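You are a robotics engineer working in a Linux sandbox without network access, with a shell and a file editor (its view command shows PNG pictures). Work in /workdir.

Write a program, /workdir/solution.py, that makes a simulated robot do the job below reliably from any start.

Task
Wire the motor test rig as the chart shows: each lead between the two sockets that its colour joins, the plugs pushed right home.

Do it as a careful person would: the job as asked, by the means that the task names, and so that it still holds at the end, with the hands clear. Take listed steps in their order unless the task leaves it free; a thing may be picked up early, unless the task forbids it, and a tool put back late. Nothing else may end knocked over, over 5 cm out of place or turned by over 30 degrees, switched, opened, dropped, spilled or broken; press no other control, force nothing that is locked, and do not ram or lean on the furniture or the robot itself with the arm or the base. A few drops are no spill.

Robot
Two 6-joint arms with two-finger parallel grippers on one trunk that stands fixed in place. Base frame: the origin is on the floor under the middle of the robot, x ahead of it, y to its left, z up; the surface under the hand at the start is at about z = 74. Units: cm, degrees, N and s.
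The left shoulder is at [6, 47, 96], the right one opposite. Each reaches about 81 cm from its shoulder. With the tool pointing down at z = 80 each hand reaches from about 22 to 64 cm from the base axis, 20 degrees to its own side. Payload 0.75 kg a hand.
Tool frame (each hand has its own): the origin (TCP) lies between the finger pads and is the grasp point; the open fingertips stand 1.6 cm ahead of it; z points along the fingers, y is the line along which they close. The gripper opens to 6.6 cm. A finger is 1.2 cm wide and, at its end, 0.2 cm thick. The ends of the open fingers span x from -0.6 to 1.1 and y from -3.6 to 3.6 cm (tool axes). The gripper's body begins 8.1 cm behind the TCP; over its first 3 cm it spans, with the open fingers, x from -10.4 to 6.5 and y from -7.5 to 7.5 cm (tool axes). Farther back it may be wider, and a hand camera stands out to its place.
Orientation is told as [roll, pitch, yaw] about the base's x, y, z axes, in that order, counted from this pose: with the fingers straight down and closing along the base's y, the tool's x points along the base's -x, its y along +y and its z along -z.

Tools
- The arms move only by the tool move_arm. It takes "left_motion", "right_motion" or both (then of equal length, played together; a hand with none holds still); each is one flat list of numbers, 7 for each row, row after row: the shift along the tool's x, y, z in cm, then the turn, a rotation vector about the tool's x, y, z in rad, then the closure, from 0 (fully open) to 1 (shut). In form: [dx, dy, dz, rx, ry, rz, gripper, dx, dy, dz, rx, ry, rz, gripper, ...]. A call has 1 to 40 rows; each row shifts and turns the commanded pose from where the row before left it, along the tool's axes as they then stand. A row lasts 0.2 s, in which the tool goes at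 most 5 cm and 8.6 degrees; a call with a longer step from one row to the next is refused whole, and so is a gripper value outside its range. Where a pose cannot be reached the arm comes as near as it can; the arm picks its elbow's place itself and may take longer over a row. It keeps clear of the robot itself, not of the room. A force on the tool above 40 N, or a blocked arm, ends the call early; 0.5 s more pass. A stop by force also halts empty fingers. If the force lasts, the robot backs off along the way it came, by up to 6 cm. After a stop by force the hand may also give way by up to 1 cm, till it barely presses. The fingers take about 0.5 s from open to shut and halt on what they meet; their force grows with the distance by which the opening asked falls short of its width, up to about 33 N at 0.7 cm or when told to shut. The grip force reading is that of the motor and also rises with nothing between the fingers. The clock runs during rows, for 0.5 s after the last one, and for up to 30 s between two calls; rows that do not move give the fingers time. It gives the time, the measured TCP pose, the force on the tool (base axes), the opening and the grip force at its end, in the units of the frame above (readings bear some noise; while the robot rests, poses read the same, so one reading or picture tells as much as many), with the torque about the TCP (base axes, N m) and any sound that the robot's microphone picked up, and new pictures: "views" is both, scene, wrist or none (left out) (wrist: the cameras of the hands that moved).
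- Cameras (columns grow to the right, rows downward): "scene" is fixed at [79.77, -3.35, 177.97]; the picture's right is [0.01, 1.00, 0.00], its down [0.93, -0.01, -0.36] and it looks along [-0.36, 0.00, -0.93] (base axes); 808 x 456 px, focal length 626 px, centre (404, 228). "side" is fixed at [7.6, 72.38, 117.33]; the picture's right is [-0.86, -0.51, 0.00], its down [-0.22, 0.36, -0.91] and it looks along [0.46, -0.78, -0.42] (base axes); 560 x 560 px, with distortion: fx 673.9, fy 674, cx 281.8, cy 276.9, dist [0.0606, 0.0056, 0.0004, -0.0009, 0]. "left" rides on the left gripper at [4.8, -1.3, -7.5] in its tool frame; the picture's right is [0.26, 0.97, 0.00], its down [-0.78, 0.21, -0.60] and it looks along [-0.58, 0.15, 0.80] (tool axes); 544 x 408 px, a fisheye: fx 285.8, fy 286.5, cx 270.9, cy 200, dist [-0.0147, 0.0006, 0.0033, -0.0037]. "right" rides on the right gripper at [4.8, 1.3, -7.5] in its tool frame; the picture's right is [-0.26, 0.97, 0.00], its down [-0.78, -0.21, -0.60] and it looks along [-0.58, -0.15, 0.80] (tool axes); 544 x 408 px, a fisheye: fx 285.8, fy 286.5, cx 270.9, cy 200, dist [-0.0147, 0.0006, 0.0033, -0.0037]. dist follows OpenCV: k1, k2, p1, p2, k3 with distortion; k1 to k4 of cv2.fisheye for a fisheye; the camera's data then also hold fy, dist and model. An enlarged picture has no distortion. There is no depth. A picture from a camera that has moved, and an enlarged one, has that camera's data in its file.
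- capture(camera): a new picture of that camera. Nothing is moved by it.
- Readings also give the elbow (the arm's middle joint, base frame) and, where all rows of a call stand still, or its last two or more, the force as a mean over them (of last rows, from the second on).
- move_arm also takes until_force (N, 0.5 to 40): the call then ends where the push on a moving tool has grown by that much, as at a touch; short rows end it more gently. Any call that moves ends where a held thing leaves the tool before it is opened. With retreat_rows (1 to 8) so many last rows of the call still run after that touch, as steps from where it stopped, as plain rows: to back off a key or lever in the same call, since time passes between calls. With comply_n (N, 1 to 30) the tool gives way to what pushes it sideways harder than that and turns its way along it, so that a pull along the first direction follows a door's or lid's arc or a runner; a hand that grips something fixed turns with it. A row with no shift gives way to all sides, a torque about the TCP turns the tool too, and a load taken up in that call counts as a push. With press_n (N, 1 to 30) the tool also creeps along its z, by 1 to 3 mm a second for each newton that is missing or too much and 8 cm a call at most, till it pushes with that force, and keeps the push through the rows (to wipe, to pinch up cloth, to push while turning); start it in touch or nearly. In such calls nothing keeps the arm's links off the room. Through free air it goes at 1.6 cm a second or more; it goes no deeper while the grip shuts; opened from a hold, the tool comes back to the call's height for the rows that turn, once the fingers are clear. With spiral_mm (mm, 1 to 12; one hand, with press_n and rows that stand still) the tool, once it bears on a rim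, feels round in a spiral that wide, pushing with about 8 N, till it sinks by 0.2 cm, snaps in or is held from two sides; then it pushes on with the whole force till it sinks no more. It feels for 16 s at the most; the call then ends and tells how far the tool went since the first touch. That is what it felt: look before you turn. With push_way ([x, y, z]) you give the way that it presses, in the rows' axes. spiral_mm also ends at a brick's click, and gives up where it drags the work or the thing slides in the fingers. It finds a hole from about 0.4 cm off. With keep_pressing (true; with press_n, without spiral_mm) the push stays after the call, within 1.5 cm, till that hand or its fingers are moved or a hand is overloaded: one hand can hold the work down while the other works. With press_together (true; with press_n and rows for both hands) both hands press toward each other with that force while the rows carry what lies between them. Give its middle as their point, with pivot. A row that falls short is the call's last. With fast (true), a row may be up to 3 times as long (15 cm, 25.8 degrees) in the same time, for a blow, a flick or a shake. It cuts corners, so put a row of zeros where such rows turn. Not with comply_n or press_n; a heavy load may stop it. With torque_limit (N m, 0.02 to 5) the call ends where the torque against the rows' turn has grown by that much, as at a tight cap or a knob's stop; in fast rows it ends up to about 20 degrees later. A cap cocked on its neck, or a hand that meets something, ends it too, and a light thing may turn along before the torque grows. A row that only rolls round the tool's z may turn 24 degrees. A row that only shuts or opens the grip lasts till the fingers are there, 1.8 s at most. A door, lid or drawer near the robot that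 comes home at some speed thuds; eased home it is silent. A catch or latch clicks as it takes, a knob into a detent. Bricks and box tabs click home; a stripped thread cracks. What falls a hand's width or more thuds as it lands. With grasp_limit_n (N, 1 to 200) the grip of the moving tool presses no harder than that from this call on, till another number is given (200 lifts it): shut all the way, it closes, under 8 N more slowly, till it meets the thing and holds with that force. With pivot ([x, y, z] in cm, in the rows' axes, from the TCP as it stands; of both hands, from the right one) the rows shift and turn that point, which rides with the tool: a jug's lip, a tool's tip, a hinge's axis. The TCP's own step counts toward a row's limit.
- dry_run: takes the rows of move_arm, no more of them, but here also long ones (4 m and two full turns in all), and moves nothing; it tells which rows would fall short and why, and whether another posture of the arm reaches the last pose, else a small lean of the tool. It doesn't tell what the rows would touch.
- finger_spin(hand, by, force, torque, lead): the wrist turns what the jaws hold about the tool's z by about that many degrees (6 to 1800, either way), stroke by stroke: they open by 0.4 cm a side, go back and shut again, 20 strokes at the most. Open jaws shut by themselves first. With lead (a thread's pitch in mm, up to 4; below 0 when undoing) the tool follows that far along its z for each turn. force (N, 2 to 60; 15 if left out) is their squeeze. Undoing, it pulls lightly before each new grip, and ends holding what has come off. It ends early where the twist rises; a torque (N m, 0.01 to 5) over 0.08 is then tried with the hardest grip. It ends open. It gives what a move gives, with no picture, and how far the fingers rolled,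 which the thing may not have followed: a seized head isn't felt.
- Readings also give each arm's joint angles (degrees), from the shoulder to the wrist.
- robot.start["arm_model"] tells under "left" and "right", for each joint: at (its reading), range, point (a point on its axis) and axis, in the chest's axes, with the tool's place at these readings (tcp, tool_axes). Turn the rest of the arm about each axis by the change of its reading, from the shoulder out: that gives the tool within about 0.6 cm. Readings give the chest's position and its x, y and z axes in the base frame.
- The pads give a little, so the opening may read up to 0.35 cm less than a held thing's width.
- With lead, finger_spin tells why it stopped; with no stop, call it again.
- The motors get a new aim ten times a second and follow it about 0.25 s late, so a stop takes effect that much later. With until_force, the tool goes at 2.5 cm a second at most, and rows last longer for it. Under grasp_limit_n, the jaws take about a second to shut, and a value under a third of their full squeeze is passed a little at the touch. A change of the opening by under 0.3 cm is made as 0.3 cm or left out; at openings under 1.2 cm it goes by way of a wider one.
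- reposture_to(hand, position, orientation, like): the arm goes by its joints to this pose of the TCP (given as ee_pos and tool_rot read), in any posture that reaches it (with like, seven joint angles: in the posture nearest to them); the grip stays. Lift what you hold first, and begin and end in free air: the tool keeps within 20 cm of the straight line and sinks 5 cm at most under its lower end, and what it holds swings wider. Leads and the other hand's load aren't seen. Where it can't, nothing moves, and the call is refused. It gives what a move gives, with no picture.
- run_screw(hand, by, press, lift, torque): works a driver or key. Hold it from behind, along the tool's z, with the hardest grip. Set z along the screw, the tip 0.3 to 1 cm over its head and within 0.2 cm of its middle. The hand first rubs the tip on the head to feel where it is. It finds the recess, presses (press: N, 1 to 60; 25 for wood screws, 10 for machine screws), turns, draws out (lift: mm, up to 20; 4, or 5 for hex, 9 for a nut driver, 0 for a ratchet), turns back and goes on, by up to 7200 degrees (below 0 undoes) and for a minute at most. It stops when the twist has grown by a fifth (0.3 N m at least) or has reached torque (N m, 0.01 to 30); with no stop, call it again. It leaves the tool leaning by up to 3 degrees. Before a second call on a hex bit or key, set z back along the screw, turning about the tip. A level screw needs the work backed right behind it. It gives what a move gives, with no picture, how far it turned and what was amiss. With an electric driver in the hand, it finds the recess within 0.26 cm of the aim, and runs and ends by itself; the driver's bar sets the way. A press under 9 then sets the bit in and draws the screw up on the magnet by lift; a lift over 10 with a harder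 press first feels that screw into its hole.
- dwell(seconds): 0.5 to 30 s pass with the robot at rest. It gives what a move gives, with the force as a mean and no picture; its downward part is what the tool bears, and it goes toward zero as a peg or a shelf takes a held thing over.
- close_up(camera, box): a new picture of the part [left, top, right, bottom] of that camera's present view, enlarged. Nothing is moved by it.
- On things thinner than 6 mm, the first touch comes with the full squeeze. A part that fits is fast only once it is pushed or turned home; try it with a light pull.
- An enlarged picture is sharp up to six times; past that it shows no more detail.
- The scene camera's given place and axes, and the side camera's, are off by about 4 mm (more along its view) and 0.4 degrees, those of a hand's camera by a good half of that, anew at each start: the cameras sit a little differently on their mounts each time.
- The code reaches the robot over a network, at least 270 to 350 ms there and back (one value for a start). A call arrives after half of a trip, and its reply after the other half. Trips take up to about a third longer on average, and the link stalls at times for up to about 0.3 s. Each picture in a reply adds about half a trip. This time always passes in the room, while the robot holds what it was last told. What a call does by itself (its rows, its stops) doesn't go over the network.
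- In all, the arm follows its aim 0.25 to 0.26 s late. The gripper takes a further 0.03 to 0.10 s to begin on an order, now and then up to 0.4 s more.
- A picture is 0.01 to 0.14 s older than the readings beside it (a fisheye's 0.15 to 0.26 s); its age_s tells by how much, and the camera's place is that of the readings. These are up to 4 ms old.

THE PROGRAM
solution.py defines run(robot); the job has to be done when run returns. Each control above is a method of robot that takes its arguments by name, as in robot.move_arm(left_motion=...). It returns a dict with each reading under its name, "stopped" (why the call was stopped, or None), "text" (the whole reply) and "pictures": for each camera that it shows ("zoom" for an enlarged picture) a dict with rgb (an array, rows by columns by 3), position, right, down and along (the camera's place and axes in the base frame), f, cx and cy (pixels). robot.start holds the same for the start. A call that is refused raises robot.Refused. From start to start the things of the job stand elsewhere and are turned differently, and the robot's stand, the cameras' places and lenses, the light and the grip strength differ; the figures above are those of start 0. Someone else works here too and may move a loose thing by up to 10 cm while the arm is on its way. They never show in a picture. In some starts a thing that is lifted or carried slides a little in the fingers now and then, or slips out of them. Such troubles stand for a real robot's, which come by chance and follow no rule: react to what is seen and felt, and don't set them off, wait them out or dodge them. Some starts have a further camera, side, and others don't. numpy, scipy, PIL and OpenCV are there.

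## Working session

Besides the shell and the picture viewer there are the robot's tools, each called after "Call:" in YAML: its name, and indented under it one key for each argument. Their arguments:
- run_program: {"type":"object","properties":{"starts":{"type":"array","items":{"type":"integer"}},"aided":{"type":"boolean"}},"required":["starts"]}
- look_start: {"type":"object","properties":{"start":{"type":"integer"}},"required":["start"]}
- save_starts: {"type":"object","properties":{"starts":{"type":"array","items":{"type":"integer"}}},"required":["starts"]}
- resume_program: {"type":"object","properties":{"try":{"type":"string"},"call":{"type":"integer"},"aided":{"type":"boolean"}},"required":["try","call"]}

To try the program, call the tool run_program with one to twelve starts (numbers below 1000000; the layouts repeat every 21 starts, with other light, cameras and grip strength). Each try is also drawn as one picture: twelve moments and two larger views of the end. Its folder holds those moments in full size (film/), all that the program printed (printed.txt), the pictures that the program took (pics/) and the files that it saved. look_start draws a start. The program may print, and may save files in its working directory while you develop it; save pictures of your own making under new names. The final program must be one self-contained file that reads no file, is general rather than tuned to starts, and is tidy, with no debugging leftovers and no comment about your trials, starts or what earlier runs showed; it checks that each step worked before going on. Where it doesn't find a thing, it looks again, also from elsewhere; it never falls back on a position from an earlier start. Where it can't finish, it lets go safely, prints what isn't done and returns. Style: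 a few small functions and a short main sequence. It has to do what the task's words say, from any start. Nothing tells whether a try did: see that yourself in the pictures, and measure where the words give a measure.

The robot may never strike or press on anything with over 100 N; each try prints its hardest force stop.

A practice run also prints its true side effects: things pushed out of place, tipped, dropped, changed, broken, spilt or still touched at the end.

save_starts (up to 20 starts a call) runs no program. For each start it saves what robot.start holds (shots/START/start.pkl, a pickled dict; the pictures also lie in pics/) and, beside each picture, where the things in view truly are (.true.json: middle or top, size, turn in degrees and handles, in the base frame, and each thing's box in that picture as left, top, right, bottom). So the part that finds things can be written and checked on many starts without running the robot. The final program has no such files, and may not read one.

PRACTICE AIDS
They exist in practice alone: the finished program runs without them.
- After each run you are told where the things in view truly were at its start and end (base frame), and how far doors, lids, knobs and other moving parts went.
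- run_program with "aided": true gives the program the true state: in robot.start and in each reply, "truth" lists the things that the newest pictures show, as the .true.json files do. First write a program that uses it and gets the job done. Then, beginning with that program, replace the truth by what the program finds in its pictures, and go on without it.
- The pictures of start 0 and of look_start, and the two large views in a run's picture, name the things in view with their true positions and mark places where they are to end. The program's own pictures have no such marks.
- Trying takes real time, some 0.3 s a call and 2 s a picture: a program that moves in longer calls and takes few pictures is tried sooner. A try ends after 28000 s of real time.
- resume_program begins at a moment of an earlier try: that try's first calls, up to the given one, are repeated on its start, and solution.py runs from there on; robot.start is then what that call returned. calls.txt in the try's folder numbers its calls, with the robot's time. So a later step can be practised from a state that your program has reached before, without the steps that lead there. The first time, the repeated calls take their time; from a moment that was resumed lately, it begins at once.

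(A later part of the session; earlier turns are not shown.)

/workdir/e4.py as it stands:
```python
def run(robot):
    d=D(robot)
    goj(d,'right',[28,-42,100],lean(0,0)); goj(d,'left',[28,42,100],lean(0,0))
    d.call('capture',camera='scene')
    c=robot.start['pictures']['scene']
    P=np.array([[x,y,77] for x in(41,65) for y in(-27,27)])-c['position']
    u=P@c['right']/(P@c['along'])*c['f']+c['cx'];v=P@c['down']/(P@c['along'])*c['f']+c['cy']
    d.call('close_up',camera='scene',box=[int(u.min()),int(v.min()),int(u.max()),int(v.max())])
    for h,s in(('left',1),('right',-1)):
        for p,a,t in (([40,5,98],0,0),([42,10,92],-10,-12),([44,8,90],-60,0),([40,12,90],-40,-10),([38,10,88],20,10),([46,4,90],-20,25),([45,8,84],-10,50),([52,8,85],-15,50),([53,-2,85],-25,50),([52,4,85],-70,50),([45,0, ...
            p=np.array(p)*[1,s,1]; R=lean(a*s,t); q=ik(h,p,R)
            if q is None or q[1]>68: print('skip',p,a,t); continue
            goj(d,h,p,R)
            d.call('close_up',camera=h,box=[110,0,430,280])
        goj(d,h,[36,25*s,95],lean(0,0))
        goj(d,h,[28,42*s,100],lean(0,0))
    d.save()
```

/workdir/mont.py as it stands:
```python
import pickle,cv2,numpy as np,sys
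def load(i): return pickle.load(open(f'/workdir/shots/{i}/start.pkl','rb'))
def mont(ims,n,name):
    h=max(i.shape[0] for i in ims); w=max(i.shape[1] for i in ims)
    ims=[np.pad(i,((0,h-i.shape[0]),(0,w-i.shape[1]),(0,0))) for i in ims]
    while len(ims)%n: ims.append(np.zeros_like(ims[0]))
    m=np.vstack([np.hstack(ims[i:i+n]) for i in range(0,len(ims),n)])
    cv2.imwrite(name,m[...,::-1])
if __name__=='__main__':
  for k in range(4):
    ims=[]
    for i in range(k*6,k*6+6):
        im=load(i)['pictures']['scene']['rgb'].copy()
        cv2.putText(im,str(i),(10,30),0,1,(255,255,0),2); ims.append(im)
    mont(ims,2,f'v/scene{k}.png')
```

Call:
run_program:
  starts: [1,3,10,12]

```text
start 1: the program ran to its end; ended at 118 s after 64 calls; force stops 0; side effects: none; picture: runs/006_start1/film.png
truly, at the start (base frame, cm): red lead middle [61.2, 43.5, 74.2]; red plug middle [51.3, 38.3, 74.6], turned -51.0 degrees; red plug middle [53.9, 35.0, 74.6], turned -51.0 degrees; yellow lead middle [46.6, 29.8, 74.2]; yellow plug middle [35.7, 27.3, 74.6], turned -67.0 degrees; yellow plug middle [37.3, 23.4, 74.6], turned -67.0 degrees; green lead middle [54.7, 14.5, 74.2]; green plug middle [44.5, 19.1, 74.6], turned -104.0 degrees; green plug middle [43.5, 15.1, 74.6], turned -104.0 degrees; blue lead middle [40.0, -17.9, 74.2]; blue plug middle [33.8, -11.9, 74.6], turned -63.0 degrees; blue plug middle [35.7, -15.7, 74.6], turned -63.0 degrees; black lead middle [44.7, -39.8, 74.2]; black plug middle [36.6, -32.1, 74.6], turned -123.0 degrees; black plug middle [34.3, -35.6, 74.6], turned -123.0 degrees
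truly, at the end (base frame, cm): red lead middle [61.2, 43.5, 74.2]; red plug middle [51.3, 38.3, 74.6], turned -51.0 degrees; red plug middle [53.9, 35.0, 74.6], turned -51.0 degrees; yellow lead middle [46.6, 29.8, 74.2]; yellow plug middle [35.7, 27.3, 74.6], turned -67.0 degrees; yellow plug middle [37.3, 23.4, 74.6], turned -67.0 degrees; green lead middle [54.7, 14.5, 74.2]; green plug middle [44.5, 19.1, 74.6], turned -104.0 degrees; green plug middle [43.5, 15.1, 74.6], turned -104.0 degrees; blue lead middle [40.0, -17.9, 74.2]; blue plug middle [33.8, -11.9, 74.6], turned -63.0 degrees; blue plug middle [35.7, -15.7, 74.6], turned -63.0 degrees; black lead middle [44.7, -39.8, 74.2]; black plug middle [36.6, -32.1, 74.6], turned -123.0 degrees; black plug middle [34.3, -35.6, 74.6], turned -123.0 degrees; green terminal plug middle [45.5, -57.3, 75.6], turned -90.0 degrees
  0.13 -0.85] [0.8 0.6 0.6] q [ -57.   34.   99.   79.   35. -111.] None []
19 left t 32.0 err [-0.03  0.29  0.18] [0.1 0.2 0.4] q [-48.  38.  90.  74.  26. -95.] None []
21 left t 34.5 err [-0.31 -0.28 -0.11] [0.2 0.4 0. ] q [-52.  50.  65.  50.  27. -65.] None []
23 left t 39.5 err [-0.11 -0.07 -1.45] [ 0.8  1.1 -0. ] q [-35.  42.  81. -66.  29.  87.] None []
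25 left t 45.4 err [0.19 0.1  0.12] [-0.2  0.2 -0.1] q [-62.  43.  79.  64.  42. -96.] None []
27 left t 50.4 err [ 0.07 -0.26 -0.79] [0.4 0.8 0.3] q [-29.  26.  89.  -0.  65.  51.] None []
29 left t 52.7 err [ 0.09 -0.16  0.26] [-0.6  0.1  0.2] q [-34.  43.  64.  12.  82.  53.] None []
31 left t 56.3 err [ 0.19  0.11 -1.1 ] [ 1.   0.5 -0.2] q [-56.  39.  77.   0.  63. -36.] None []
33 left t 59.8 err [ 0.09 -0.21 -0.27] [0.  0.4 0. ] q [-36.   6. 104.   0.  70. -36.] None []
34 left t 62.6 err [ 0.18 -0.1   0.04] [-0.6  0.   0. ] q [-13. -24. 125.   0.  79. -13.] None []
35 right t 66.8 err [-0.04 -0.07  0.29] [0.1 0.2 0.2] q [51. 41. 43. -0. 96. 51.] None []
37 right t 69.0 err [0.22 0.11 0.44] [ 0.4 -0.6 -0.4] q [43. 44. 50.  7. 96. 33.] None []
39 right t 72.4 err [ 0.06  0.07 -0.62] [-0.5  0.5 -0.1] q [ 46.  43.  55.   0.  82. -14.] None []
41 right t 74.9 err [ 0.03  0.22 -0.99] [-0.7  0.6  0.3] q [45. 37. 65.  1. 87.  5.] None []
43 right t 78.3 err [-0.02 -0.03 -0.83] [-0.9  0.8  0.2] q [ 53.  30.  83. -11.  65.  77.] None []
45 right t 81.2 err [-0.32 -0.17  0.04] [-0.2  0.6 -0.2] q [ 51.  36.  70. -16.  53.  39.] None []
47 right t 84.6 err [ 0.13 -0.28 -0.92] [-1.   0.5 -0.3] q [ 57.  34.  99. -79.  35. 111.] None []
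49 right t 86.9 err [-0.15 -0.19  0.1 ] [-0.2  0.3 -0.5] q [ 48.  38.  90. -74.  26.  95.] None []
51 right t 89.4 err [-0.24  0.17 -0.08] [-0.1  0.2 -0.2] q [ 52.  50.  65. -50.  27.  65.] None []
53 right t 94.4 err [-0.17  0.1  -1.42] [-0.6  1.1  0.1] q [ 35.  42.  81.  66.  29. -87.] None []
55 right t 100.3 err [-0.06 -0.03 -0.18] [-0.2  0.4  0.1] q [ 62.  43.  79. -64.  42.  96.] None []
57 right t 105.4 err [ 0.01  0.42 -0.8 ] [0.  0.7 0.1] q [ 29.  26.  89.   0.  65. -51.] None []
59 right t 107.7 err [-0.11  0.1  -0.18] [ 0.3  0.1 -0.1] q [ 34.  43.  64. -12.  82. -53.] None []
61 right t 111.4 err [ 0.11  0.16 -1.12] [-1.1  0.6  0.5] q [56. 39. 77. -0. 63. 36.] None []
63 right t 114.9 err [-0.05 -0.02 -0.17] [-0.2  0.4 -0.1] q [ 36.   6. 104.  -0.  70.  36.] None []
64 right t 117.7 err [ 0.2   0.1  -0.09] [ 0.4 -0.1 -0.1] q [ 13. -24. 125.  -0.  79.  13.] None []

start 3: the program ran to its end; ended at 122 s after 64 calls; force stops 0; side effects: none; picture: runs/006_start3/film.png
truly, at the start (base frame, cm): red lead middle [61.9, 30.9, 74.2]; red plug middle [52.1, 35.9, 74.6], turned -111.0 degrees; red plug middle [50.5, 32.0, 74.6], turned -104.0 degrees; yellow lead middle [45.7, 22.4, 74.2]; yellow plug middle [35.1, 17.9, 74.6], turned -56.0 degrees; yellow plug middle [37.7, 14.7, 74.6], turned -56.0 degrees; green lead middle [54.1, 24.1, 74.3]; green plug middle [43.2, 22.2, 74.6], turned -67.0 degrees; green plug middle [44.5, 18.0, 74.6], turned -68.0 degrees; blue lead middle [61.4, -27.0, 74.2]; blue plug middle [52.5, -24.9, 74.6], turned -77.0 degrees; blue plug middle [53.4, -29.0, 74.6], turned -77.0 degrees; black lead middle [56.5, -46.5, 74.2]; black plug middle [48.6, -38.6, 74.6], turned -124.0 degrees; black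 plug middle [46.2, -42.1, 74.6], turned -124.0 degrees; wiring chart middle [77.6, -7.8, 87.3], turned -99.0 degrees
truly, at the end (base frame, cm): red lead middle [61.9, 30.9, 74.2]; red plug middle [52.1, 35.9, 74.6], turned -111.0 degrees; red plug middle [50.5, 32.0, 74.6], turned -104.0 degrees; yellow lead middle [45.7, 22.4, 74.2]; yellow plug middle [35.1, 17.9, 74.6], turned -56.0 degrees; yellow plug middle [37.7, 14.7, 74.6], turned -56.0 degrees; green lead middle [54.1, 24.1, 74.3]; green plug middle [43.2, 22.2, 74.6], turned -67.0 degrees; green plug middle [44.5, 18.0, 74.6], turned -68.0 degrees; blue lead middle [61.4, -27.0, 74.2]; blue plug middle [52.5, -24.9, 74.6], turned -77.0 degrees; blue plug middle [53.4, -29.0, 74.6], turned -77.0 degrees; black lead middle [56.5, -46.5, 74.2]; black plug middle [48.6, -38.6, 74.6], turned -124.0 degrees; black plug middle [46.2, -42.1, 74.6], turned -124.0 degrees; green terminal plug middle [45.5, -57.3, 75.6], turned -90.0 degrees
 -0.95] [0.9 0.5 0.5] q [ -57.   34.   99.   79.   35. -111.] None []
19 left t 33.3 err [-0.18  0.28  0.18] [ 0.1 -0.1  0.5] q [-48.  38.  90.  74.  26. -95.] None []
21 left t 36.0 err [-0.25 -0.09  0.02] [0.1 0.1 0.1] q [-52.  50.  65.  50.  27. -65.] None []
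23 left t 41.1 err [-0.06  0.02 -1.49] [0.6 1.  0.2] q [-35.  42.  81. -66.  29.  87.] None []
25 left t 47.1 err [ 0.01  0.08 -0.02] [ 0.2  0.2 -0.2] q [-62.  43.  79.  64.  42. -96.] None []
27 left t 52.2 err [ 0.07 -0.14 -0.69] [0.2 0.5 0.1] q [-29.  26.  89.  -0.  65.  51.] None []
29 left t 54.6 err [-0.26 -0.05  0.14] [-0.4  0.3  0.5] q [-34.  43.  64.  12.  82.  53.] None []
31 left t 58.4 err [-0.17  0.12 -0.98] [ 1.1  0.6 -0.2] q [-56.  39.  77.   0.  63. -36.] None []
33 left t 62.0 err [-0.02 -0.15 -0.45] [ 0.2  0.6 -0.2] q [-36.   6. 104.   0.  70. -36.] None []
34 left t 64.9 err [ 0.17 -0.08 -0.12] [-0.5 -0.2 -0. ] q [-13. -24. 125.   0.  79. -13.] None []
35 right t 69.2 err [-0.06  0.12  0.29] [-0.   0.1  0.3] q [51. 41. 43. -0. 96. 51.] None []
37 right t 71.5 err [0.15 0.2  0.52] [ 0.1 -0.6 -0.2] q [43. 44. 50.  7. 96. 33.] None []
39 right t 74.8 err [ 0.13 -0.04 -0.91] [-0.8  0.7 -0.6] q [ 46.  43.  55.   0.  82. -14.] None []
41 right t 77.4 err [ 0.11  0.2  -0.89] [-0.6  0.3  0.5] q [45. 37. 65.  1. 87.  5.] None []
43 right t 81.0 err [ 0.05 -0.05 -0.75] [-1.   0.6 -0.1] q [ 53.  30.  83. -11.  65.  77.] None []
45 right t 84.0 err [-0.15 -0.02  0.2 ] [-0.2  0.2 -0.3] q [ 51.  36.  70. -16.  53.  39.] None []
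47 right t 87.6 err [ 0.11 -0.22 -0.83] [-0.9  0.5 -0.3] q [ 57.  34.  99. -79.  35. 111.] None []
49 right t 89.9 err [0.04 0.04 0.33] [-0.  -0.3 -0.1] q [ 48.  38.  90. -74.  26.  95.] None []
51 right t 92.5 err [-0.03 -0.01  0.31] [-0.1  0.2 -0.1] q [ 52.  50.  65. -50.  27.  65.] None []
53 right t 97.7 err [-0.15  0.05 -1.27] [-0.7  1.   0. ] q [ 35.  42.  81.  66.  29. -87.] None []
55 right t 103.7 err [0.05 0.04 0.03] [-0.1 -0.  -0.2] q [ 62.  43.  79. -64.  42.  96.] None []
57 right t 108.9 err [ 0.08  0.22 -0.58] [-0.3  0.6 -0.2] q [ 29.  26.  89.   0.  65. -51.] None []
59 right t 111.4 err [-0.13  0.01  0.17] [ 0.3 -0.  -0.2] q [ 34.  43.  64. -12.  82. -53.] None []
61 right t 115.1 err [-0.06 -0.14 -1.08] [-1.3  0.5  0.6] q [56. 39. 77. -0. 63. 36.] None []
63 right t 118.7 err [ 0.02  0.34 -0.29] [ 0.   0.2 -0.2] q [ 36.   6. 104.  -0.  70.  36.] None []
64 right t 121.5 err [ 0.12  0.03 -0.1 ] [ 0.5 -0.2 -0.2] q [ 13. -24. 125.  -0.  79.  13.] None []

start 10: the program ran to its end; ended at 120 s after 64 calls; force stops 0; side effects: none; picture: runs/006_start10/film.png
truly, at the start (base frame, cm): red lead middle [50.1, 39.5, 74.2]; red plug middle [41.4, 46.6, 74.6], turned -119.0 degrees; red plug middle [39.4, 42.9, 74.6], turned -119.0 degrees; yellow lead middle [45.0, 26.2, 74.2]; yellow plug middle [36.8, 23.2, 74.6], turned -94.0 degrees; yellow plug middle [36.5, 19.1, 74.6], turned -94.0 degrees; green lead middle [60.4, 26.4, 74.2]; green plug middle [50.4, 28.6, 74.6], turned -87.0 degrees; green plug middle [50.6, 24.4, 74.6], turned -87.0 degrees; blue lead middle [58.7, -22.1, 74.2]; blue plug middle [48.9, -16.7, 74.6], turned -108.0 degrees; blue plug middle [47.6, -20.7, 74.6], turned -108.0 degrees; black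 lead middle [63.6, -35.3, 74.2]; black plug middle [54.2, -29.1, 74.6], turned -113.0 degrees; black plug middle [52.6, -33.0, 74.6], turned -113.0 degrees; wiring chart middle [76.2, 10.2, 87.3], turned -87.0 degrees
truly, at the end (base frame, cm): red lead middle [50.1, 39.5, 74.2]; red plug middle [41.4, 46.6, 74.6], turned -119.0 degrees; red plug middle [39.4, 42.9, 74.6], turned -119.0 degrees; yellow lead middle [45.0, 26.2, 74.2]; yellow plug middle [36.8, 23.2, 74.6], turned -94.0 degrees; yellow plug middle [36.5, 19.1, 74.6], turned -94.0 degrees; green lead middle [60.4, 26.4, 74.2]; green plug middle [50.4, 28.6, 74.6], turned -87.0 degrees; green plug middle [50.6, 24.4, 74.6], turned -87.0 degrees; blue lead middle [58.7, -22.1, 74.2]; blue plug middle [48.9, -16.7, 74.6], turned -108.0 degrees; blue plug middle [47.6, -20.7, 74.6], turned -108.0 degrees; black lead middle [63.6, -35.3, 74.2]; black plug middle [54.2, -29.1, 74.6], turned -113.0 degrees; black plug middle [52.6, -33.0, 74.6], turned -113.0 degrees; green terminal plug middle [45.5, -47.3, 75.6], turned -90.0 degrees
rr [ 0.23  0.34 -1.05] [1.  0.3 0.6] q [ -57.   34.   99.   79.   35. -111.] None []
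19 left t 32.4 err [0.17 0.26 0.12] [ 0.4 -0.4  0.4] q [-48.  38.  90.  74.  26. -95.] None []
21 left t 35.0 err [0.21 0.16 0.03] [ 0.5 -0.1  0.1] q [-52.  50.  65.  50.  27. -65.] None []
23 left t 40.2 err [-0.15  0.04 -1.51] [1.2 1.1 0. ] q [-35.  42.  81. -66.  29.  87.] None []
25 left t 46.3 err [0.09 0.09 0.06] [ 0.2 -0.   0.1] q [-62.  43.  79.  64.  42. -96.] None []
27 left t 51.4 err [ 0.1  -0.16 -0.84] [0.3 0.6 0.3] q [-29.  26.  89.  -0.  65.  51.] None []
29 left t 53.7 err [-0.07 -0.06  0.15] [-0.3 -0.3  0.3] q [-34.  43.  64.  12.  82.  53.] None []
31 left t 57.4 err [ 0.06  0.36 -1.02] [1.6 0.3 0.1] q [-56.  39.  77.   0.  63. -36.] None []
33 left t 60.9 err [ 0.09 -0.34 -0.53] [0.1 0.  0. ] q [-36.   6. 104.   0.  70. -36.] None []
34 left t 63.8 err [-0.01 -0.23 -0.05] [-0.5 -0.4 -0.1] q [-13. -24. 125.   0.  79. -13.] None []
35 right t 68.0 err [-0.17 -0.03  0.26] [0.1 0.2 0.4] q [51. 41. 43. -0. 96. 51.] None []
37 right t 70.3 err [0.33 0.19 0.53] [ 0.5 -0.4 -0.1] q [43. 44. 50.  7. 96. 33.] None []
39 right t 73.6 err [-0.01  0.   -1.02] [-0.7  1.  -0. ] q [ 46.  43.  55.   0.  82. -14.] None []
41 right t 76.2 err [ 0.    0.15 -0.91] [-0.3  0.5  0.6] q [45. 37. 65.  1. 87.  5.] None []
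43 right t 79.8 err [-0.04 -0.03 -0.68] [-0.5  0.6  0.1] q [ 53.  30.  83. -11.  65.  77.] None []
45 right t 82.6 err [-0.44 -0.1   0.19] [-0.   0.3 -0.1] q [ 51.  36.  70. -16.  53.  39.] None []
47 right t 86.2 err [ 0.1  -0.19 -0.77] [-0.7  0.4 -0.2] q [ 57.  34.  99. -79.  35. 111.] None []
49 right t 88.5 err [-0.12 -0.21  0.16] [ 0.1  0.  -0.1] q [ 48.  38.  90. -74.  26.  95.] None []
51 right t 91.0 err [-0.17 -0.04  0.28] [ 0.3  0.2 -0. ] q [ 52.  50.  65. -50.  27.  65.] None []
53 right t 96.2 err [-0.11  0.13 -1.22] [-0.7  1.   0.2] q [ 35.  42.  81.  66.  29. -87.] None []
55 right t 102.0 err [-0.1   0.07  0.23] [0.2 0.2 0.2] q [ 62.  43.  79. -64.  42.  96.] None []
57 right t 107.2 err [ 0.04  0.17 -0.63] [ 0.2  0.6 -0.2] q [ 29.  26.  89.   0.  65. -51.] None []
59 right t 109.5 err [-0.26  0.2   0.19] [ 0.8  0.1 -0.2] q [ 34.  43.  64. -12.  82. -53.] None []
61 right t 113.2 err [ 0.04  0.   -0.85] [-0.8  0.5 -0.1] q [56. 39. 77. -0. 63. 36.] None []
63 right t 116.9 err [ 0.21  0.17 -0.35] [0.1 0.1 0.1] q [ 36.   6. 104.  -0.  70.  36.] None []
64 right t 119.7 err [ 0.    0.23 -0.13] [ 0.6 -0.2  0. ] q [ 13. -24. 125.  -0.  79.  13.] None []

start 12: the program ran to its end; ended at 123 s after 64 calls; force stops 0; side effects: none; picture: runs/006_start12/film.png
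truly, at the start (base frame, cm): red lead middle [43.5, 34.0, 74.2]; red plug middle [32.9, 30.2, 74.6], turned -60.0 degrees; red plug middle [35.0, 26.6, 74.6], turned -60.0 degrees; yellow lead middle [46.8, 16.3, 74.2]; yellow plug middle [36.4, 19.4, 74.6], turned -104.0 degrees; yellow plug middle [35.3, 15.4, 74.6], turned -104.0 degrees; green lead middle [56.6, 12.0, 74.2]; green plug middle [45.5, 13.2, 74.6], turned -85.0 degrees; green plug middle [45.8, 9.0, 74.6], turned -85.0 degrees; blue lead middle [44.9, -27.6, 74.2]; blue plug middle [34.5, -22.9, 74.6], turned -88.0 degrees; blue plug middle [34.7, -27.1, 74.6], turned -88.0 degrees; black lead middle [53.5, -48.7, 74.2]; black plug middle [44.9, -41.5, 74.6], turned -119.0 degrees; black plug middle [42.8, -45.1, 74.6], turned -119.0 degrees
truly, at the end (base frame, cm): red lead middle [43.5, 34.0, 74.2]; red plug middle [32.9, 30.2, 74.6], turned -60.0 degrees; red plug middle [35.0, 26.6, 74.6], turned -60.0 degrees; yellow lead middle [46.8, 16.3, 74.2]; yellow plug middle [36.4, 19.4, 74.6], turned -104.0 degrees; yellow plug middle [35.3, 15.4, 74.6], turned -104.0 degrees; green lead middle [56.6, 12.0, 74.2]; green plug middle [45.5, 13.2, 74.6], turned -85.0 degrees; green plug middle [45.8, 9.0, 74.6], turned -85.0 degrees; blue lead middle [44.9, -27.6, 74.2]; blue plug middle [34.5, -22.9, 74.6], turned -88.0 degrees; blue plug middle [34.7, -27.1, 74.6], turned -88.0 degrees; black lead middle [53.5, -48.7, 74.2]; black plug middle [44.9, -41.5, 74.6], turned -119.0 degrees; black plug middle [42.8, -45.1, 74.6], turned -119.0 degrees; green terminal plug middle [45.5, -62.3, 75.6], turned -90.0 degrees
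] [0.7 0.2 0.2] q [ -57.   34.   99.   79.   35. -111.] None []
19 left t 33.3 err [0.08 0.01 0.12] [0.2 0.1 0.4] q [-48.  38.  90.  74.  26. -95.] None []
21 left t 36.0 err [ 0.16 -0.04  0.09] [-0.3 -0.1  0.1] q [-52.  50.  65.  50.  27. -65.] None []
23 left t 41.2 err [-0.08  0.02 -1.42] [ 0.5  0.9 -0.4] q [-35.  42.  81. -66.  29.  87.] None []
25 left t 47.2 err [ 0.01  0.1  -0.16] [0.3 0.4 0.1] q [-62.  43.  79.  64.  42. -96.] None []
27 left t 52.4 err [-0.05 -0.13 -0.64] [-0.   0.6  0.1] q [-29.  26.  89.  -0.  65.  51.] None []
29 left t 54.8 err [-0.17 -0.19  0.18] [-0.7  0.2  0.2] q [-34.  43.  64.  12.  82.  53.] None []
31 left t 58.6 err [-0.02  0.21 -0.89] [ 1.   0.5 -0.3] q [-56.  39.  77.   0.  63. -36.] None []
33 left t 62.2 err [ 0.06 -0.26 -0.37] [ 0.   0.2 -0.1] q [-36.   6. 104.   0.  70. -36.] None []
34 left t 65.1 err [ 0.11 -0.24 -0.18] [-0.5 -0.3 -0.1] q [-13. -24. 125.   0.  79. -13.] None []
35 right t 69.4 err [-0.01 -0.03 -0.07] [-0.1  0.1  0.5] q [51. 41. 43. -0. 96. 51.] None []
37 right t 71.8 err [0.3  0.12 0.38] [ 0.2 -0.7 -0.1] q [43. 44. 50.  7. 96. 33.] None []
39 right t 75.2 err [ 0.12  0.   -0.95] [-0.9  0.7 -0.1] q [ 46.  43.  55.   0.  82. -14.] None []
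41 right t 77.8 err [ 0.03  0.2  -0.99] [-0.7  0.4  0.3] q [45. 37. 65.  1. 87.  5.] None []
43 right t 81.4 err [ 0.03 -0.05 -0.82] [-0.8  0.6  0.2] q [ 53.  30.  83. -11.  65.  77.] None []
45 right t 84.5 err [-0.3   0.1   0.05] [-0.4  0.4 -0.1] q [ 51.  36.  70. -16.  53.  39.] None []
47 right t 88.1 err [ 0.1  -0.08 -0.96] [-1.   0.6 -0.1] q [ 57.  34.  99. -79.  35. 111.] None []
49 right t 90.5 err [-0.05 -0.12  0.09] [-0.3  0.  -0.2] q [ 48.  38.  90. -74.  26.  95.] None []
51 right t 93.2 err [-0.07 -0.06  0.02] [-0.2  0.2  0.1] q [ 52.  50.  65. -50.  27.  65.] None []
53 right t 98.4 err [-0.27 -0.04 -1.41] [-0.9  1.2  0. ] q [ 35.  42.  81.  66.  29. -87.] None []
55 right t 104.4 err [ 0.14  0.05 -0.03] [-0.1  0.1  0. ] q [ 62.  43.  79. -64.  42.  96.] None []
57 right t 109.7 err [ 0.04  0.25 -0.75] [-0.   0.4 -0.2] q [ 29.  26.  89.   0.  65. -51.] None []
59 right t 112.1 err [-0.1   0.23  0.09] [ 0.5  0.1 -0.2] q [ 34.  43.  64. -12.  82. -53.] None []
61 right t 115.9 err [ 0.08 -0.17 -1.04] [-1.3  0.6  0.5] q [56. 39. 77. -0. 63. 36.] None []
63 right t 119.5 err [ 0.29  0.13 -0.3 ] [-0.2  0.2  0.2] q [ 36.   6. 104.  -0.  70.  36.] None []
64 right t 122.4 err [ 0.33  0.29 -0.13] [ 0.3 -0.1  0.3] q [ 13. -24. 125.  -0.  79.  13.] None []
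```

```bash
ls /workdir/runs
```

```text
003_start0
004_start0
005_start0
006_start1
006_start10
006_start12
006_start3
```

```bash
cd /workdir; cat > vis.py <<'E'
import cv2
import numpy as np
from scipy.optimize import least_squares
from scipy.spatial.transform import Rotation as Rot

TABLE, DECK = 74.0, 78.0
SOCKETS = {
    "SUPPLY +": (4.7, 11.9), "SUPPLY -": (4.7, 7.9), "COM": (4.7, 2.7), "V": (4.7, -1.1),
    "A": (4.7, -4.9), "MOTOR +": (4.7, -9.1), "MOTOR -": (4.7, -12.7),
    "IN": (-4.7, 10.2), "OUT": (-4.7, 5.8), "LOW": (-4.7, -2.4), "WIPER": (-4.7, -6.4),
    "HIGH": (-4.7, -10.4)}
RED_SOCKETS = ("SUPPLY +", "V", "A", "MOTOR +")
BOARD = (-7.1, 12.1, -15.1, 15.1)
MODULES = (((3.4, 11.6, 5.5, 14.2), (75, 110, 115)), ((3.4, 11.6, -6.9, 4.6), (215, 215, 200)),
           ((3.4, 11.6, -14.2, -7.7), (85, 85, 85)), ((-6.0, 1.5, 3.0, 12.9), (140, 140, 140)),
           ((-6.0, 1.5, -12.6, -0.2), (200, 190, 140)))
RAISED = ((-2.9, -0.6, 6.6, 9.4), (-3.0, -0.7, -7.6, -5.2), (6.6, 9.0, -13.8, -8.2))
PX, HALF = 24, 17


def pose(R=np.eye(3), p=(0, 0, 0)):
    T = np.eye(4)
    T[:3, :3], T[:3, 3] = R, p
    return T


def apply(T, points):
    return np.asarray(points, float) @ T[:3, :3].T + T[:3, 3]


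def twist(x):
    return pose(Rot.from_rotvec(x[:3]).as_matrix(), x[3:])


inv = np.linalg.inv


class View:
    def __init__(self, pic):
        self.rgb = pic["rgb"]
        u, _, v = np.linalg.svd(np.column_stack([pic["right"], pic["down"], pic["along"]]))
        self.T = pose(u @ v, pic["position"])
        self.K = np.array([[pic["f"], 0, pic["cx"] - .5], [0, pic["f"], pic["cy"] - .5], [0, 0, 1]])
        self.size = self.rgb.shape[1::-1]

    def pixels(self, points, T=None):
        q = apply(inv(self.T if T is None else T), points) @ self.K.T
        return q[..., :2] / np.maximum(q[..., 2:], 1e-3)

    def homography(self, plane, scale=PX, half=HALF):
        "From the pixels of a top view of the plane to those of the picture."
        M = (inv(self.T) @ plane)[:3, [0, 1, 3]]
        return self.K @ M @ np.array([[0, -1 / scale, half], [-1 / scale, 0, half], [0, 0, 1]])

    def top_view(self, plane, scale=PX, half=HALF):
        n = 2 * half * scale
        return cv2.warpPerspective(self.rgb, self.homography(plane, scale, half), (n, n),
                                   flags=cv2.INTER_LINEAR | cv2.WARP_INVERSE_MAP)


def grid(scale=PX, half=HALF):
    return half - np.mgrid[:2 * half * scale, :2 * half * scale] / scale


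def inside(x, y, box, margin=0.0):
    return (x > box[0] - margin) & (x < box[1] + margin) & (y > box[2] - margin) & (y < box[3] + margin)


def drawn_rig():
    x, y = grid()
    face = np.full(x.shape + (3,), (110, 145, 165), np.uint8)
    face[inside(x, y, BOARD)] = (150, 120, 80)
    for box, colour in MODULES:
        face[inside(x, y, box)] = colour
    for name, (sx, sy) in SOCKETS.items():
        r = np.hypot(x - sx, y - sy)
        face[r < .75] = (200, 70, 65) if name in RED_SOCKETS else (60, 60, 60)
        face[r < .3] = 160
        face[r < .23] = 45
    return face


def flat_mask():
    x, y = grid()
    return (np.any([inside(x, y, box, -.25) for box, _ in MODULES], 0)
            & ~np.any([inside(x, y, box) for box in RAISED], 0)).astype(np.uint8)


FLAT = flat_mask()


def search_rig(view):
    "The rig's rough pose, by sliding its drawing over a top view."
    scale, half = 3, 44
    plane = pose(p=(50, 0, DECK))
    top = view.top_view(plane, scale, half)
    face = cv2.resize(drawn_rig(), None, fx=scale / PX, fy=scale / PX, interpolation=cv2.INTER_AREA)
    mask = inside(*grid(scale), BOARD).astype(np.uint8)
    c, best = HALF * scale, (-1,)
    for yaw in range(-45, 46, 3):
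        M = cv2.getRotationMatrix2D((c, c), yaw, 1)
        f, m = (cv2.warpAffine(a, M, mask.shape) for a in (face, mask))
        score = np.nan_to_num(cv2.matchTemplate(top, f, cv2.TM_CCOEFF_NORMED, mask=m), posinf=0)
        i, j = np.unravel_index(np.argmax(np.where(score < 1, score, 0)), score.shape)
        if score[i, j] > best[0]:
            best = score[i, j], yaw, half - (i + c) / scale, half - (j + c) / scale
    score, yaw, x, y = best
    return plane @ twist([0, 0, np.radians(yaw), x, y, 0]), score


def match_patches(view, rig, face, spots, reach, shrink=1):
    "For patches of the rig's face: their middles and maps of how well they match at each shift."
    S = np.diag([1 / shrink, 1 / shrink, 1])
    size = tuple(s // shrink for s in view.size)
    H = S @ view.homography(rig)
    rgb = cv2.warpAffine(cv2.blur(view.rgb, (2 * shrink - 1,) * 2), S[:2], size)
    rgb = cv2.copyMakeBorder(cv2.GaussianBlur(rgb, (0, 0), .7), *[reach] * 4, cv2.BORDER_REPLICATE)
    fine = cv2.warpPerspective(face, np.diag([3, 3, 1]) @ H, (3 * size[0], 3 * size[1]))
    seen = cv2.GaussianBlur(fine, (0, 0), 2.5)[::3, ::3]
    flat = cv2.warpPerspective(FLAT, H, size, flags=cv2.INTER_NEAREST)
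    found = []
    for x, y in spots:
        corners = apply(rig, [[x + a, y + b, 0] for a in (-1.05, 1.05) for b in (-1.05, 1.05)])
        px = view.pixels(corners) / shrink
        (u0, v0), (u1, v1) = np.floor(px.min(0)).astype(int), np.ceil(px.max(0)).astype(int)
        if min(u0, v0) < 0 or u1 > size[0] or v1 > size[1] or v1 - v0 < 5:
            continue
        mask = np.zeros((v1 - v0, u1 - u0), np.uint8)
        cv2.fillConvexPoly(mask, np.round(px[[0, 1, 3, 2]] - (u0, v0)).astype(np.int32), 1)
        mask &= flat[v0:v1, u0:u1]
        patch = seen[v0:v1, u0:u1]
        if mask.sum() < 20 or patch[mask > 0].std(0).max() < 6:
            continue
        score = cv2.matchTemplate(rgb[v0:v1 + 2 * reach, u0:u1 + 2 * reach], patch,
                                  cv2.TM_CCOEFF_NORMED, mask=mask)
        found.append((apply(rig, [x, y, 0]), np.where(np.abs(score) <= 1, score, 0)))
    return found


def peak(score):
    "Shift (columns, rows) of the best match from the map's middle, or None."
    i, j = np.unravel_index(np.argmax(score), score.shape)
    if score[i, j] < .6 or not (0 < i < score.shape[0] - 1 and 0 < j < score.shape[1] - 1):
        return None
    vertex = lambda a, b, c: (a - c) / (2 * (a + c - 2 * b) - 1e-9)
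    return np.array([j + vertex(*score[i, j - 1:j + 2]), i + vertex(*score[i - 1:i + 2, j])]) - len(score) // 2


def align(view, rig, face, spots, degrees=6., loose=(.06, 1.)):
    "Corrects the view's pose until the rig lies where it is seen; gives the number of patches that agree."
    f, start = view.K[0, 0], view.T
    if degrees:
        maps = match_patches(view, rig, face, spots, int(f * np.radians(degrees) / 2), 2)
        if not maps:
            return 0
        votes = sum(cv2.GaussianBlur(cv2.dilate(np.maximum(m, 0) ** 3, np.ones((5, 5))), (0, 0), 1.5) for _, m in maps)
        dv, du = 2 * (np.array(np.unravel_index(np.argmax(votes), votes.shape)) - len(votes) // 2)
        view.T = view.T @ twist([dv / f, -du / f, 0, 0, 0, 0])
    for reach, shrink in ((7, 2), (5, 1), (3, 1)):
        pairs = [(p, peak(m)) for p, m in match_patches(view, rig, face, spots, reach, shrink)]
        pairs = [(p, view.pixels(p) + shrink * d) for p, d in pairs if d is not None]
        if len(pairs) < 3:
            view.T = start
            return 0
        points, px = map(np.array, zip(*pairs))
        spread = np.repeat(loose, 3)
        x = np.r_[Rot.from_matrix((inv(start) @ view.T)[:3, :3]).as_rotvec(), (inv(start) @ view.T)[:3, 3]]
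        for width in (reach * shrink / 2, .6 * shrink):
            misfit = lambda x: np.r_[(view.pixels(points, start @ twist(x)) - px).ravel(), .5 * x / spread]
            x = least_squares(misfit, x, loss="cauchy", f_scale=width, x_scale=spread).x
        view.T = start @ twist(x)
    view.res = view.pixels(points) - px; view.pts = px
    return int((np.linalg.norm(view.res, axis=1) < 1.2).sum())
E
cat > t1.py <<'E'
from vis import *
from mont import *
import time
np.set_printoptions(suppress=True,precision=2,linewidth=150)
face=drawn_rig()
o=''
for i in range(40):
    v=View(load(i)['pictures']['scene']); t=time.time()
    rig,s=search_rig(v); o+=f"{i}:{rig[0,3]:.1f},{rig[1,3]:.1f},{np.degrees(np.arctan2(rig[1,0],rig[0,0])):.0f},{s:.2f}  "
print(o,time.time()-t)
ims=[]
for s in (1,3,10,12):
    L=pickle.load(open(f'runs/006_start{s}/log.pkl','rb'))
    rig,sc=search_rig(View(L[3][2]['pictures']['scene']))
    v=View(L[4][2]['pictures']['zoom']); T0=v.T
    t=time.time(); n=align(v,rig,face,SOCKETS.values(),1.,(.01,1))
    print(s,sc,n,v.res.std(0),time.time()-t,(T0@inv(v.T)@rig)[:3].ravel())
    ims.append(v.top_view(rig)[100:620])
mont(ims,2,'v/m.png')
E
python3 t1.py
```

```text
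0:50.0,-10.0,0,0.72  1:50.3,-6.0,0,0.66  2:48.3,-11.7,0,0.75  3:49.0,-5.7,0,0.68  4:48.7,-9.7,0,0.74  5:48.7,-5.7,0,0.70  6:49.7,-5.3,0,0.71  7:48.3,-5.7,0,0.58  8:49.3,0.0,0,0.74  9:49.7,-14.7,0,0.69  10:49.0,4.0,0,0.67  11:49.3,-5.3,0,0.58  12:50.3,-10.7,0,0.52  13:48.3,-5.7,0,0.70  14:49.3,-6.0,0,0.74  15:48.7,-10.7,0,0.68  16:49.3,-9.7,0,0.56  17:48.7,-5.7,0,0.66  18:49.7,-11.0,0,0.52  19:49.0,-5.0,0,0.59  20:49.0,-5.7,0,0.69  21:49.3,-9.7,0,0.66  22:49.0,-5.7,0,0.53  23:49.3,-10.3,0,0.69  24:49.0,-5.0,0,0.73  25:49.3,-10.7,0,0.70  26:49.3,-6.0,0,0.58  27:48.7,-5.7,0,0.66  28:50.0,-5.0,0,0.69  29:48.3,-0.3,0,0.65  30:49.3,-15.0,0,0.69  31:49.7,5.3,0,0.69  32:49.0,-5.3,0,0.71  33:49.7,-9.7,0,0.71  34:49.3,-5.3,0,0.70  35:49.3,-5.0,0,0.68  36:49.7,-10.3,0,0.68  37:49.0,-9.7,0,0.55  38:48.7,-5.3,0,0.70  39:49.7,-10.7,0,0.68   0.7786407470703125
1 0.6592105 4 [0.92 0.62] 0.19760441780090332 [ 1.   -0.   -0.   50.33  0.    1.   -0.   -6.    0.    0.    1.   78.  ]
3 0.682546 12 [0.34 0.17] 0.18449187278747559 [ 1.   -0.    0.   49.31  0.    1.    0.02 -5.37 -0.   -0.02  1.   78.9 ]
10 0.4725253 9 [0.2  0.15] 0.200120210647583 [ 1.   -0.    0.01 48.53  0.    1.   -0.    5.01 -0.01  0.    1.   78.74]
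12 0.52338743 5 [0.05 0.04] 0.17878460884094238 [  1.     0.    -0.    50.35  -0.     1.    -0.   -10.54   0.     0.     1.    77.16]
```

View /workdir/v/m.png

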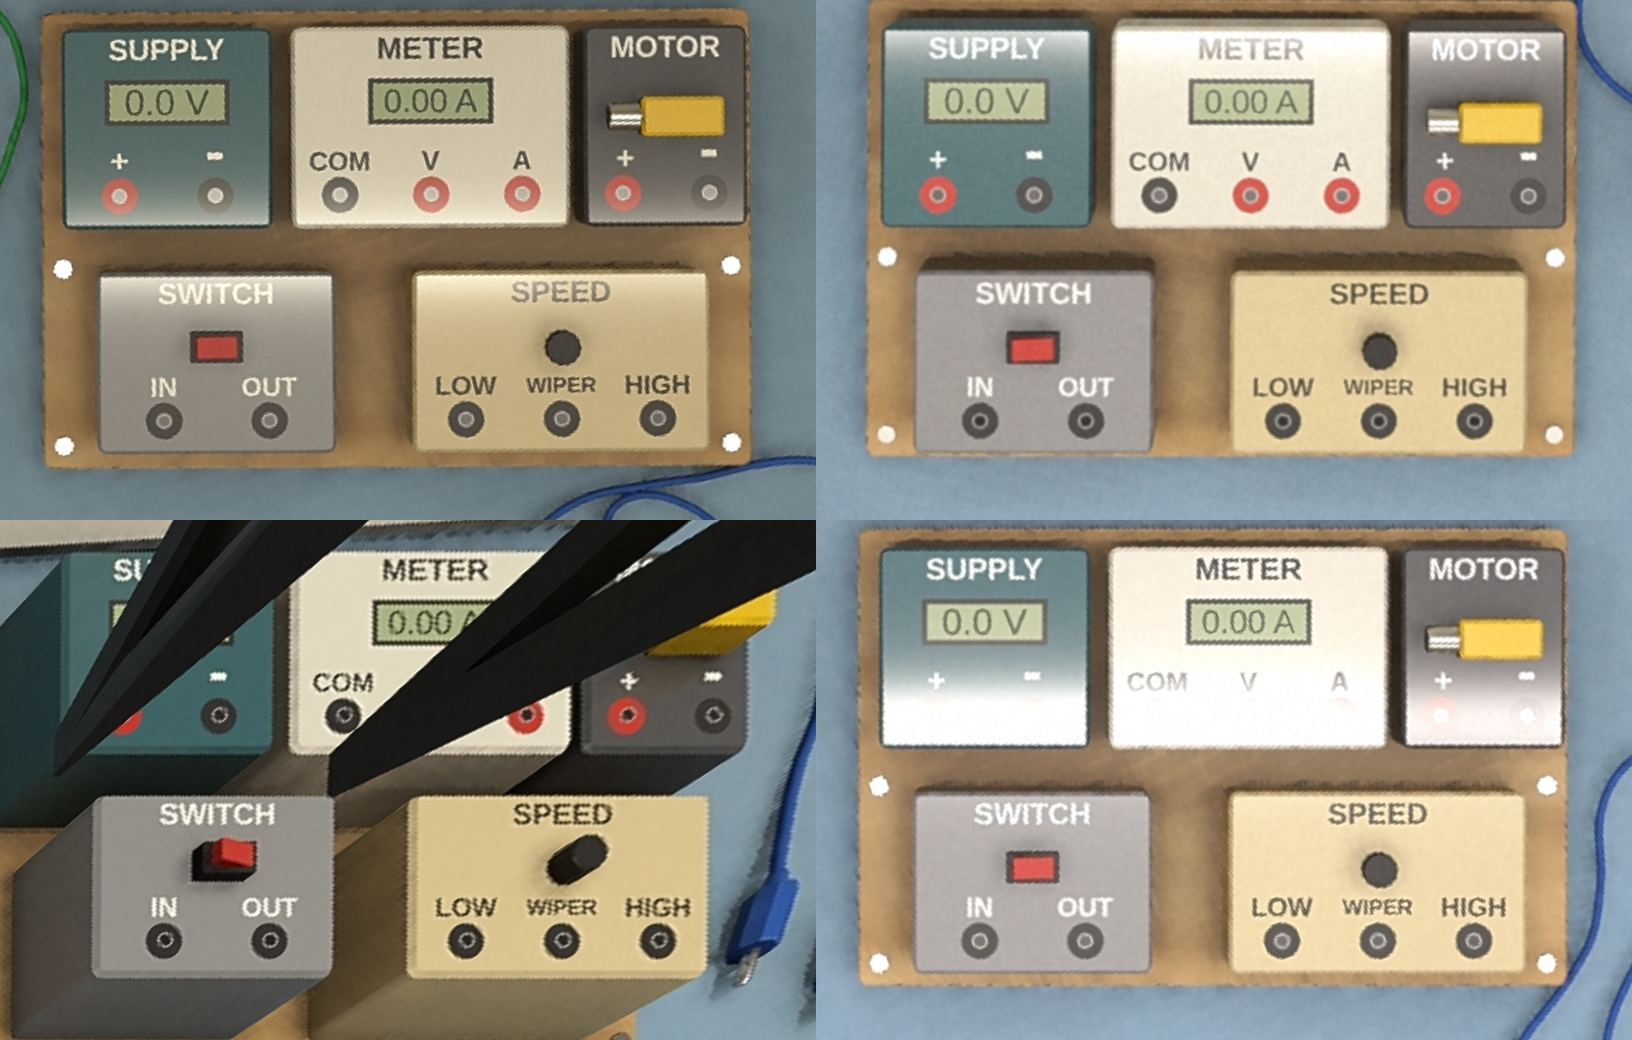

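```bash
cd /workdir; cat > t2.py <<'E'
from vis import *
from mont import *
import time
np.set_printoptions(suppress=True,precision=2,linewidth=150)
face=drawn_rig()
L=pickle.load(open(f'runs/006_start3/log.pkl','rb'))
rig,sc=search_rig(View(L[3][2]['pictures']['scene']))
v=View(L[4][2]['pictures']['zoom']); n=align(v,rig,face,SOCKETS.values(),1.,(.01,1))
face=v.top_view(rig); cv2.imwrite('face.png',face[...,::-1])
SPOTS=list(SOCKETS.values())+[(x+1.5,y) for x,y in SOCKETS.values()]+[(x,y) for x in(8.6,10.7) for y in (11.7,9.9,8.1,.7,-1.1,-2.9)]+[(10.7,-10),(10.7,-12)]+[(.6,y) for y in(9.8,8,6.2,-5.4,-7.4)]
out={}
for s in (1,3,10,12):
    L=pickle.load(open(f'runs/006_start{s}/log.pkl','rb'))
    rig=pose(p=(49.3,{1:-5.4,3:-5.4,10:4.6,12:-10.4}[s],78))
    for i,l in enumerate(L):
        if l[0]=='close_up' and l[1]['camera']!='scene':
            h=l[1]['camera']; v=View(l[2]['pictures']['zoom']); T0=v.T
            t=time.time(); n=align(v,rig,face,SPOTS,7.)
            q=np.array(L[i-1][2][h+'_joint angles'])[[0,1,3,4,5,6]]
            out[s,i]=(h,n,q,T0,v.T,L[i-1][2])
            D=inv(T0)@v.T
            if s in(1,12) and h=='left':print(s,i,h[0],'n',n,v.res.std().round(2) if n else '',q.round(0),'rotW',np.degrees(Rot.from_matrix(v.T[:3,:3]@T0[:3,:3].T).as_rotvec()).round(1),'dp',(v.T-T0)[:3,3],round(time.time()-t,1))
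pickle.dump(out,open('cal.pkl','wb'))
print([o[1] for o in out.values()])
E
python3 t2.py
```

```text
1 6 l n 24 0.19 [51. 41. 42.  0. 97. 51.] rotW [-0.9  1.1  1.2] dp [ 0.26  0.16 -0.27] 0.4
1 8 l n 14 0.12 [43. 44. 49.  7. 97. 34.] rotW [-0.8  0.9  1.3] dp [ 0.21  0.02 -0.26] 0.3
1 10 l n 36 0.16 [ 46.  44.  54.   0.  83. -14.] rotW [-0.8  1.5  1.6] dp [ 0.19 -0.09 -0.24] 0.5
1 12 l n 11 0.1 [46. 39. 64.  1. 88.  5.] rotW [-0.9  1.3  1.6] dp [ 0.29  0.01 -0.24] 0.2
1 14 l n 0  [ 53.  31.  82. -10.  65.  77.] rotW [0. 0. 0.] dp [0. 0. 0.] 0.1
1 16 l n 26 0.21 [ 52.  36.  70. -16.  54.  39.] rotW [-1.3  1.4  1.9] dp [ 0.43 -0.05 -0.3 ] 0.5
1 18 l n 20 0.32 [ 57.  35.  99. -78.  35. 111.] rotW [-1.6  0.3  2.4] dp [ 0.85  0.09 -0.22] 0.3
1 20 l n 11 0.17 [ 48.  37.  90. -73.  26.  94.] rotW [-1.5  0.2  2.3] dp [ 0.74  0.06 -0.24] 0.2
1 22 l n 17 0.22 [ 52.  50.  65. -50.  28.  65.] rotW [-1.5  1.3  2.1] dp [ 0.68 -0.05 -0.19] 0.3
1 24 l n 34 0.28 [ 35.  44.  80.  65.  29. -86.] rotW [-2.   2.   0.9] dp [ 0.35 -0.43 -0.05] 0.5
1 26 l n 28 0.26 [ 61.  43.  79. -63.  42.  95.] rotW [-1.6  0.8  2.2] dp [ 0.75  0.07 -0.18] 0.4
1 28 l n 13 0.11 [ 29.  27.  88.   0.  66. -51.] rotW [-1.1  1.3  2.1] dp [-0.   -0.17 -0.36] 0.2
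1 30 l n 0  [ 34.  43.  64. -12.  82. -53.] rotW [0. 0. 0.] dp [0. 0. 0.] 0.0
1 32 l n 0  [56. 41. 76. -0. 64. 36.] rotW [0. 0. 0.] dp [0. 0. 0.] 0.1
12 6 l n 18 0.21 [51. 41. 43.  0. 96. 51.] rotW [-0.4 -2.1 -0.5] dp [-0.17 -0.49 -0.69] 0.4
12 8 l n 9 0.11 [43. 44. 50.  7. 96. 33.] rotW [-0.  -1.9 -0.4] dp [-0.13 -0.53 -0.51] 0.3
12 10 l n 35 0.17 [ 46.  43.  54.   0.  83. -14.] rotW [ 0.2 -2.  -0.6] dp [-0.2  -0.77 -0.47] 0.5
12 12 l n 9 0.09 [46. 39. 64.  1. 88.  5.] rotW [-0.1 -1.7 -0.8] dp [-0.03 -0.59 -0.57] 0.2
12 14 l n 0  [ 53.  31.  82. -10.  65.  77.] rotW [0. 0. 0.] dp [0. 0. 0.] 0.0
12 16 l n 17 0.14 [ 52.  36.  70. -16.  54.  39.] rotW [-0.3 -1.7 -1.2] dp [-0.14 -0.53 -0.31] 0.4
12 18 l n 10 0.39 [ 56.  35.  99. -80.  35. 112.] rotW [ 0.5  0.4 -2.1] dp [-0.58 -0.49 -0.21] 0.3
12 20 l n 10 0.16 [ 48.  38.  89. -73.  26.  94.] rotW [ 0.5 -0.1 -2.2] dp [-0.68 -0.58 -0.09] 0.2
12 22 l n 22 0.34 [ 52.  50.  65. -50.  27.  65.] rotW [ 0.2 -1.  -2. ] dp [-0.52 -0.67 -0.14] 0.3
12 24 l n 33 0.25 [ 35.  44.  80.  66.  29. -87.] rotW [ 1.6 -1.6  0.6] dp [-0.24 -0.23 -0.16] 0.5
12 26 l n 24 0.32 [ 62.  44.  78. -63.  42.  95.] rotW [ 0.3 -0.3 -2.2] dp [-0.5  -0.54 -0.23] 0.4
12 28 l n 0  [ 29.  27.  89.   0.  65. -51.] rotW [0. 0. 0.] dp [0. 0. 0.] 0.1
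12 30 l n 0  [ 34.  42.  65. -12.  82. -53.] rotW [0. 0. 0.] dp [0. 0. 0.] 0.0
12 32 l n 4 0.04 [56. 41. 77. -0. 64. 36.] rotW [-0.4 -1.  -1.2] dp [ 0.15 -0.34 -0.39] 0.1
[24, 14, 36, 11, 0, 26, 20, 11, 17, 34, 28, 13, 0, 0, 39, 32, 30, 24, 16, 36, 19, 18, 14, 22, 28, 33, 15, 8, 26, 19, 36, 14, 0, 28, 13, 13, 18, 31, 27, 17, 0, 3, 33, 26, 33, 20, 10, 35, 3, 3, 0, 21, 27, 27, 14, 0, 38, 29, 0, 22, 19, 34, 30, 20, 9, 20, 25, 19, 14, 0, 22, 10, 29, 12, 3, 26, 15, 13, 20, 31, 31, 9, 0, 6, 18, 9, 35, 9, 0, 17, 10, 10, 22, 33, 24, 0, 0, 4, 40, 35, 28, 23, 23, 28, 29, 19, 10, 14, 26, 28, 18, 3]
```

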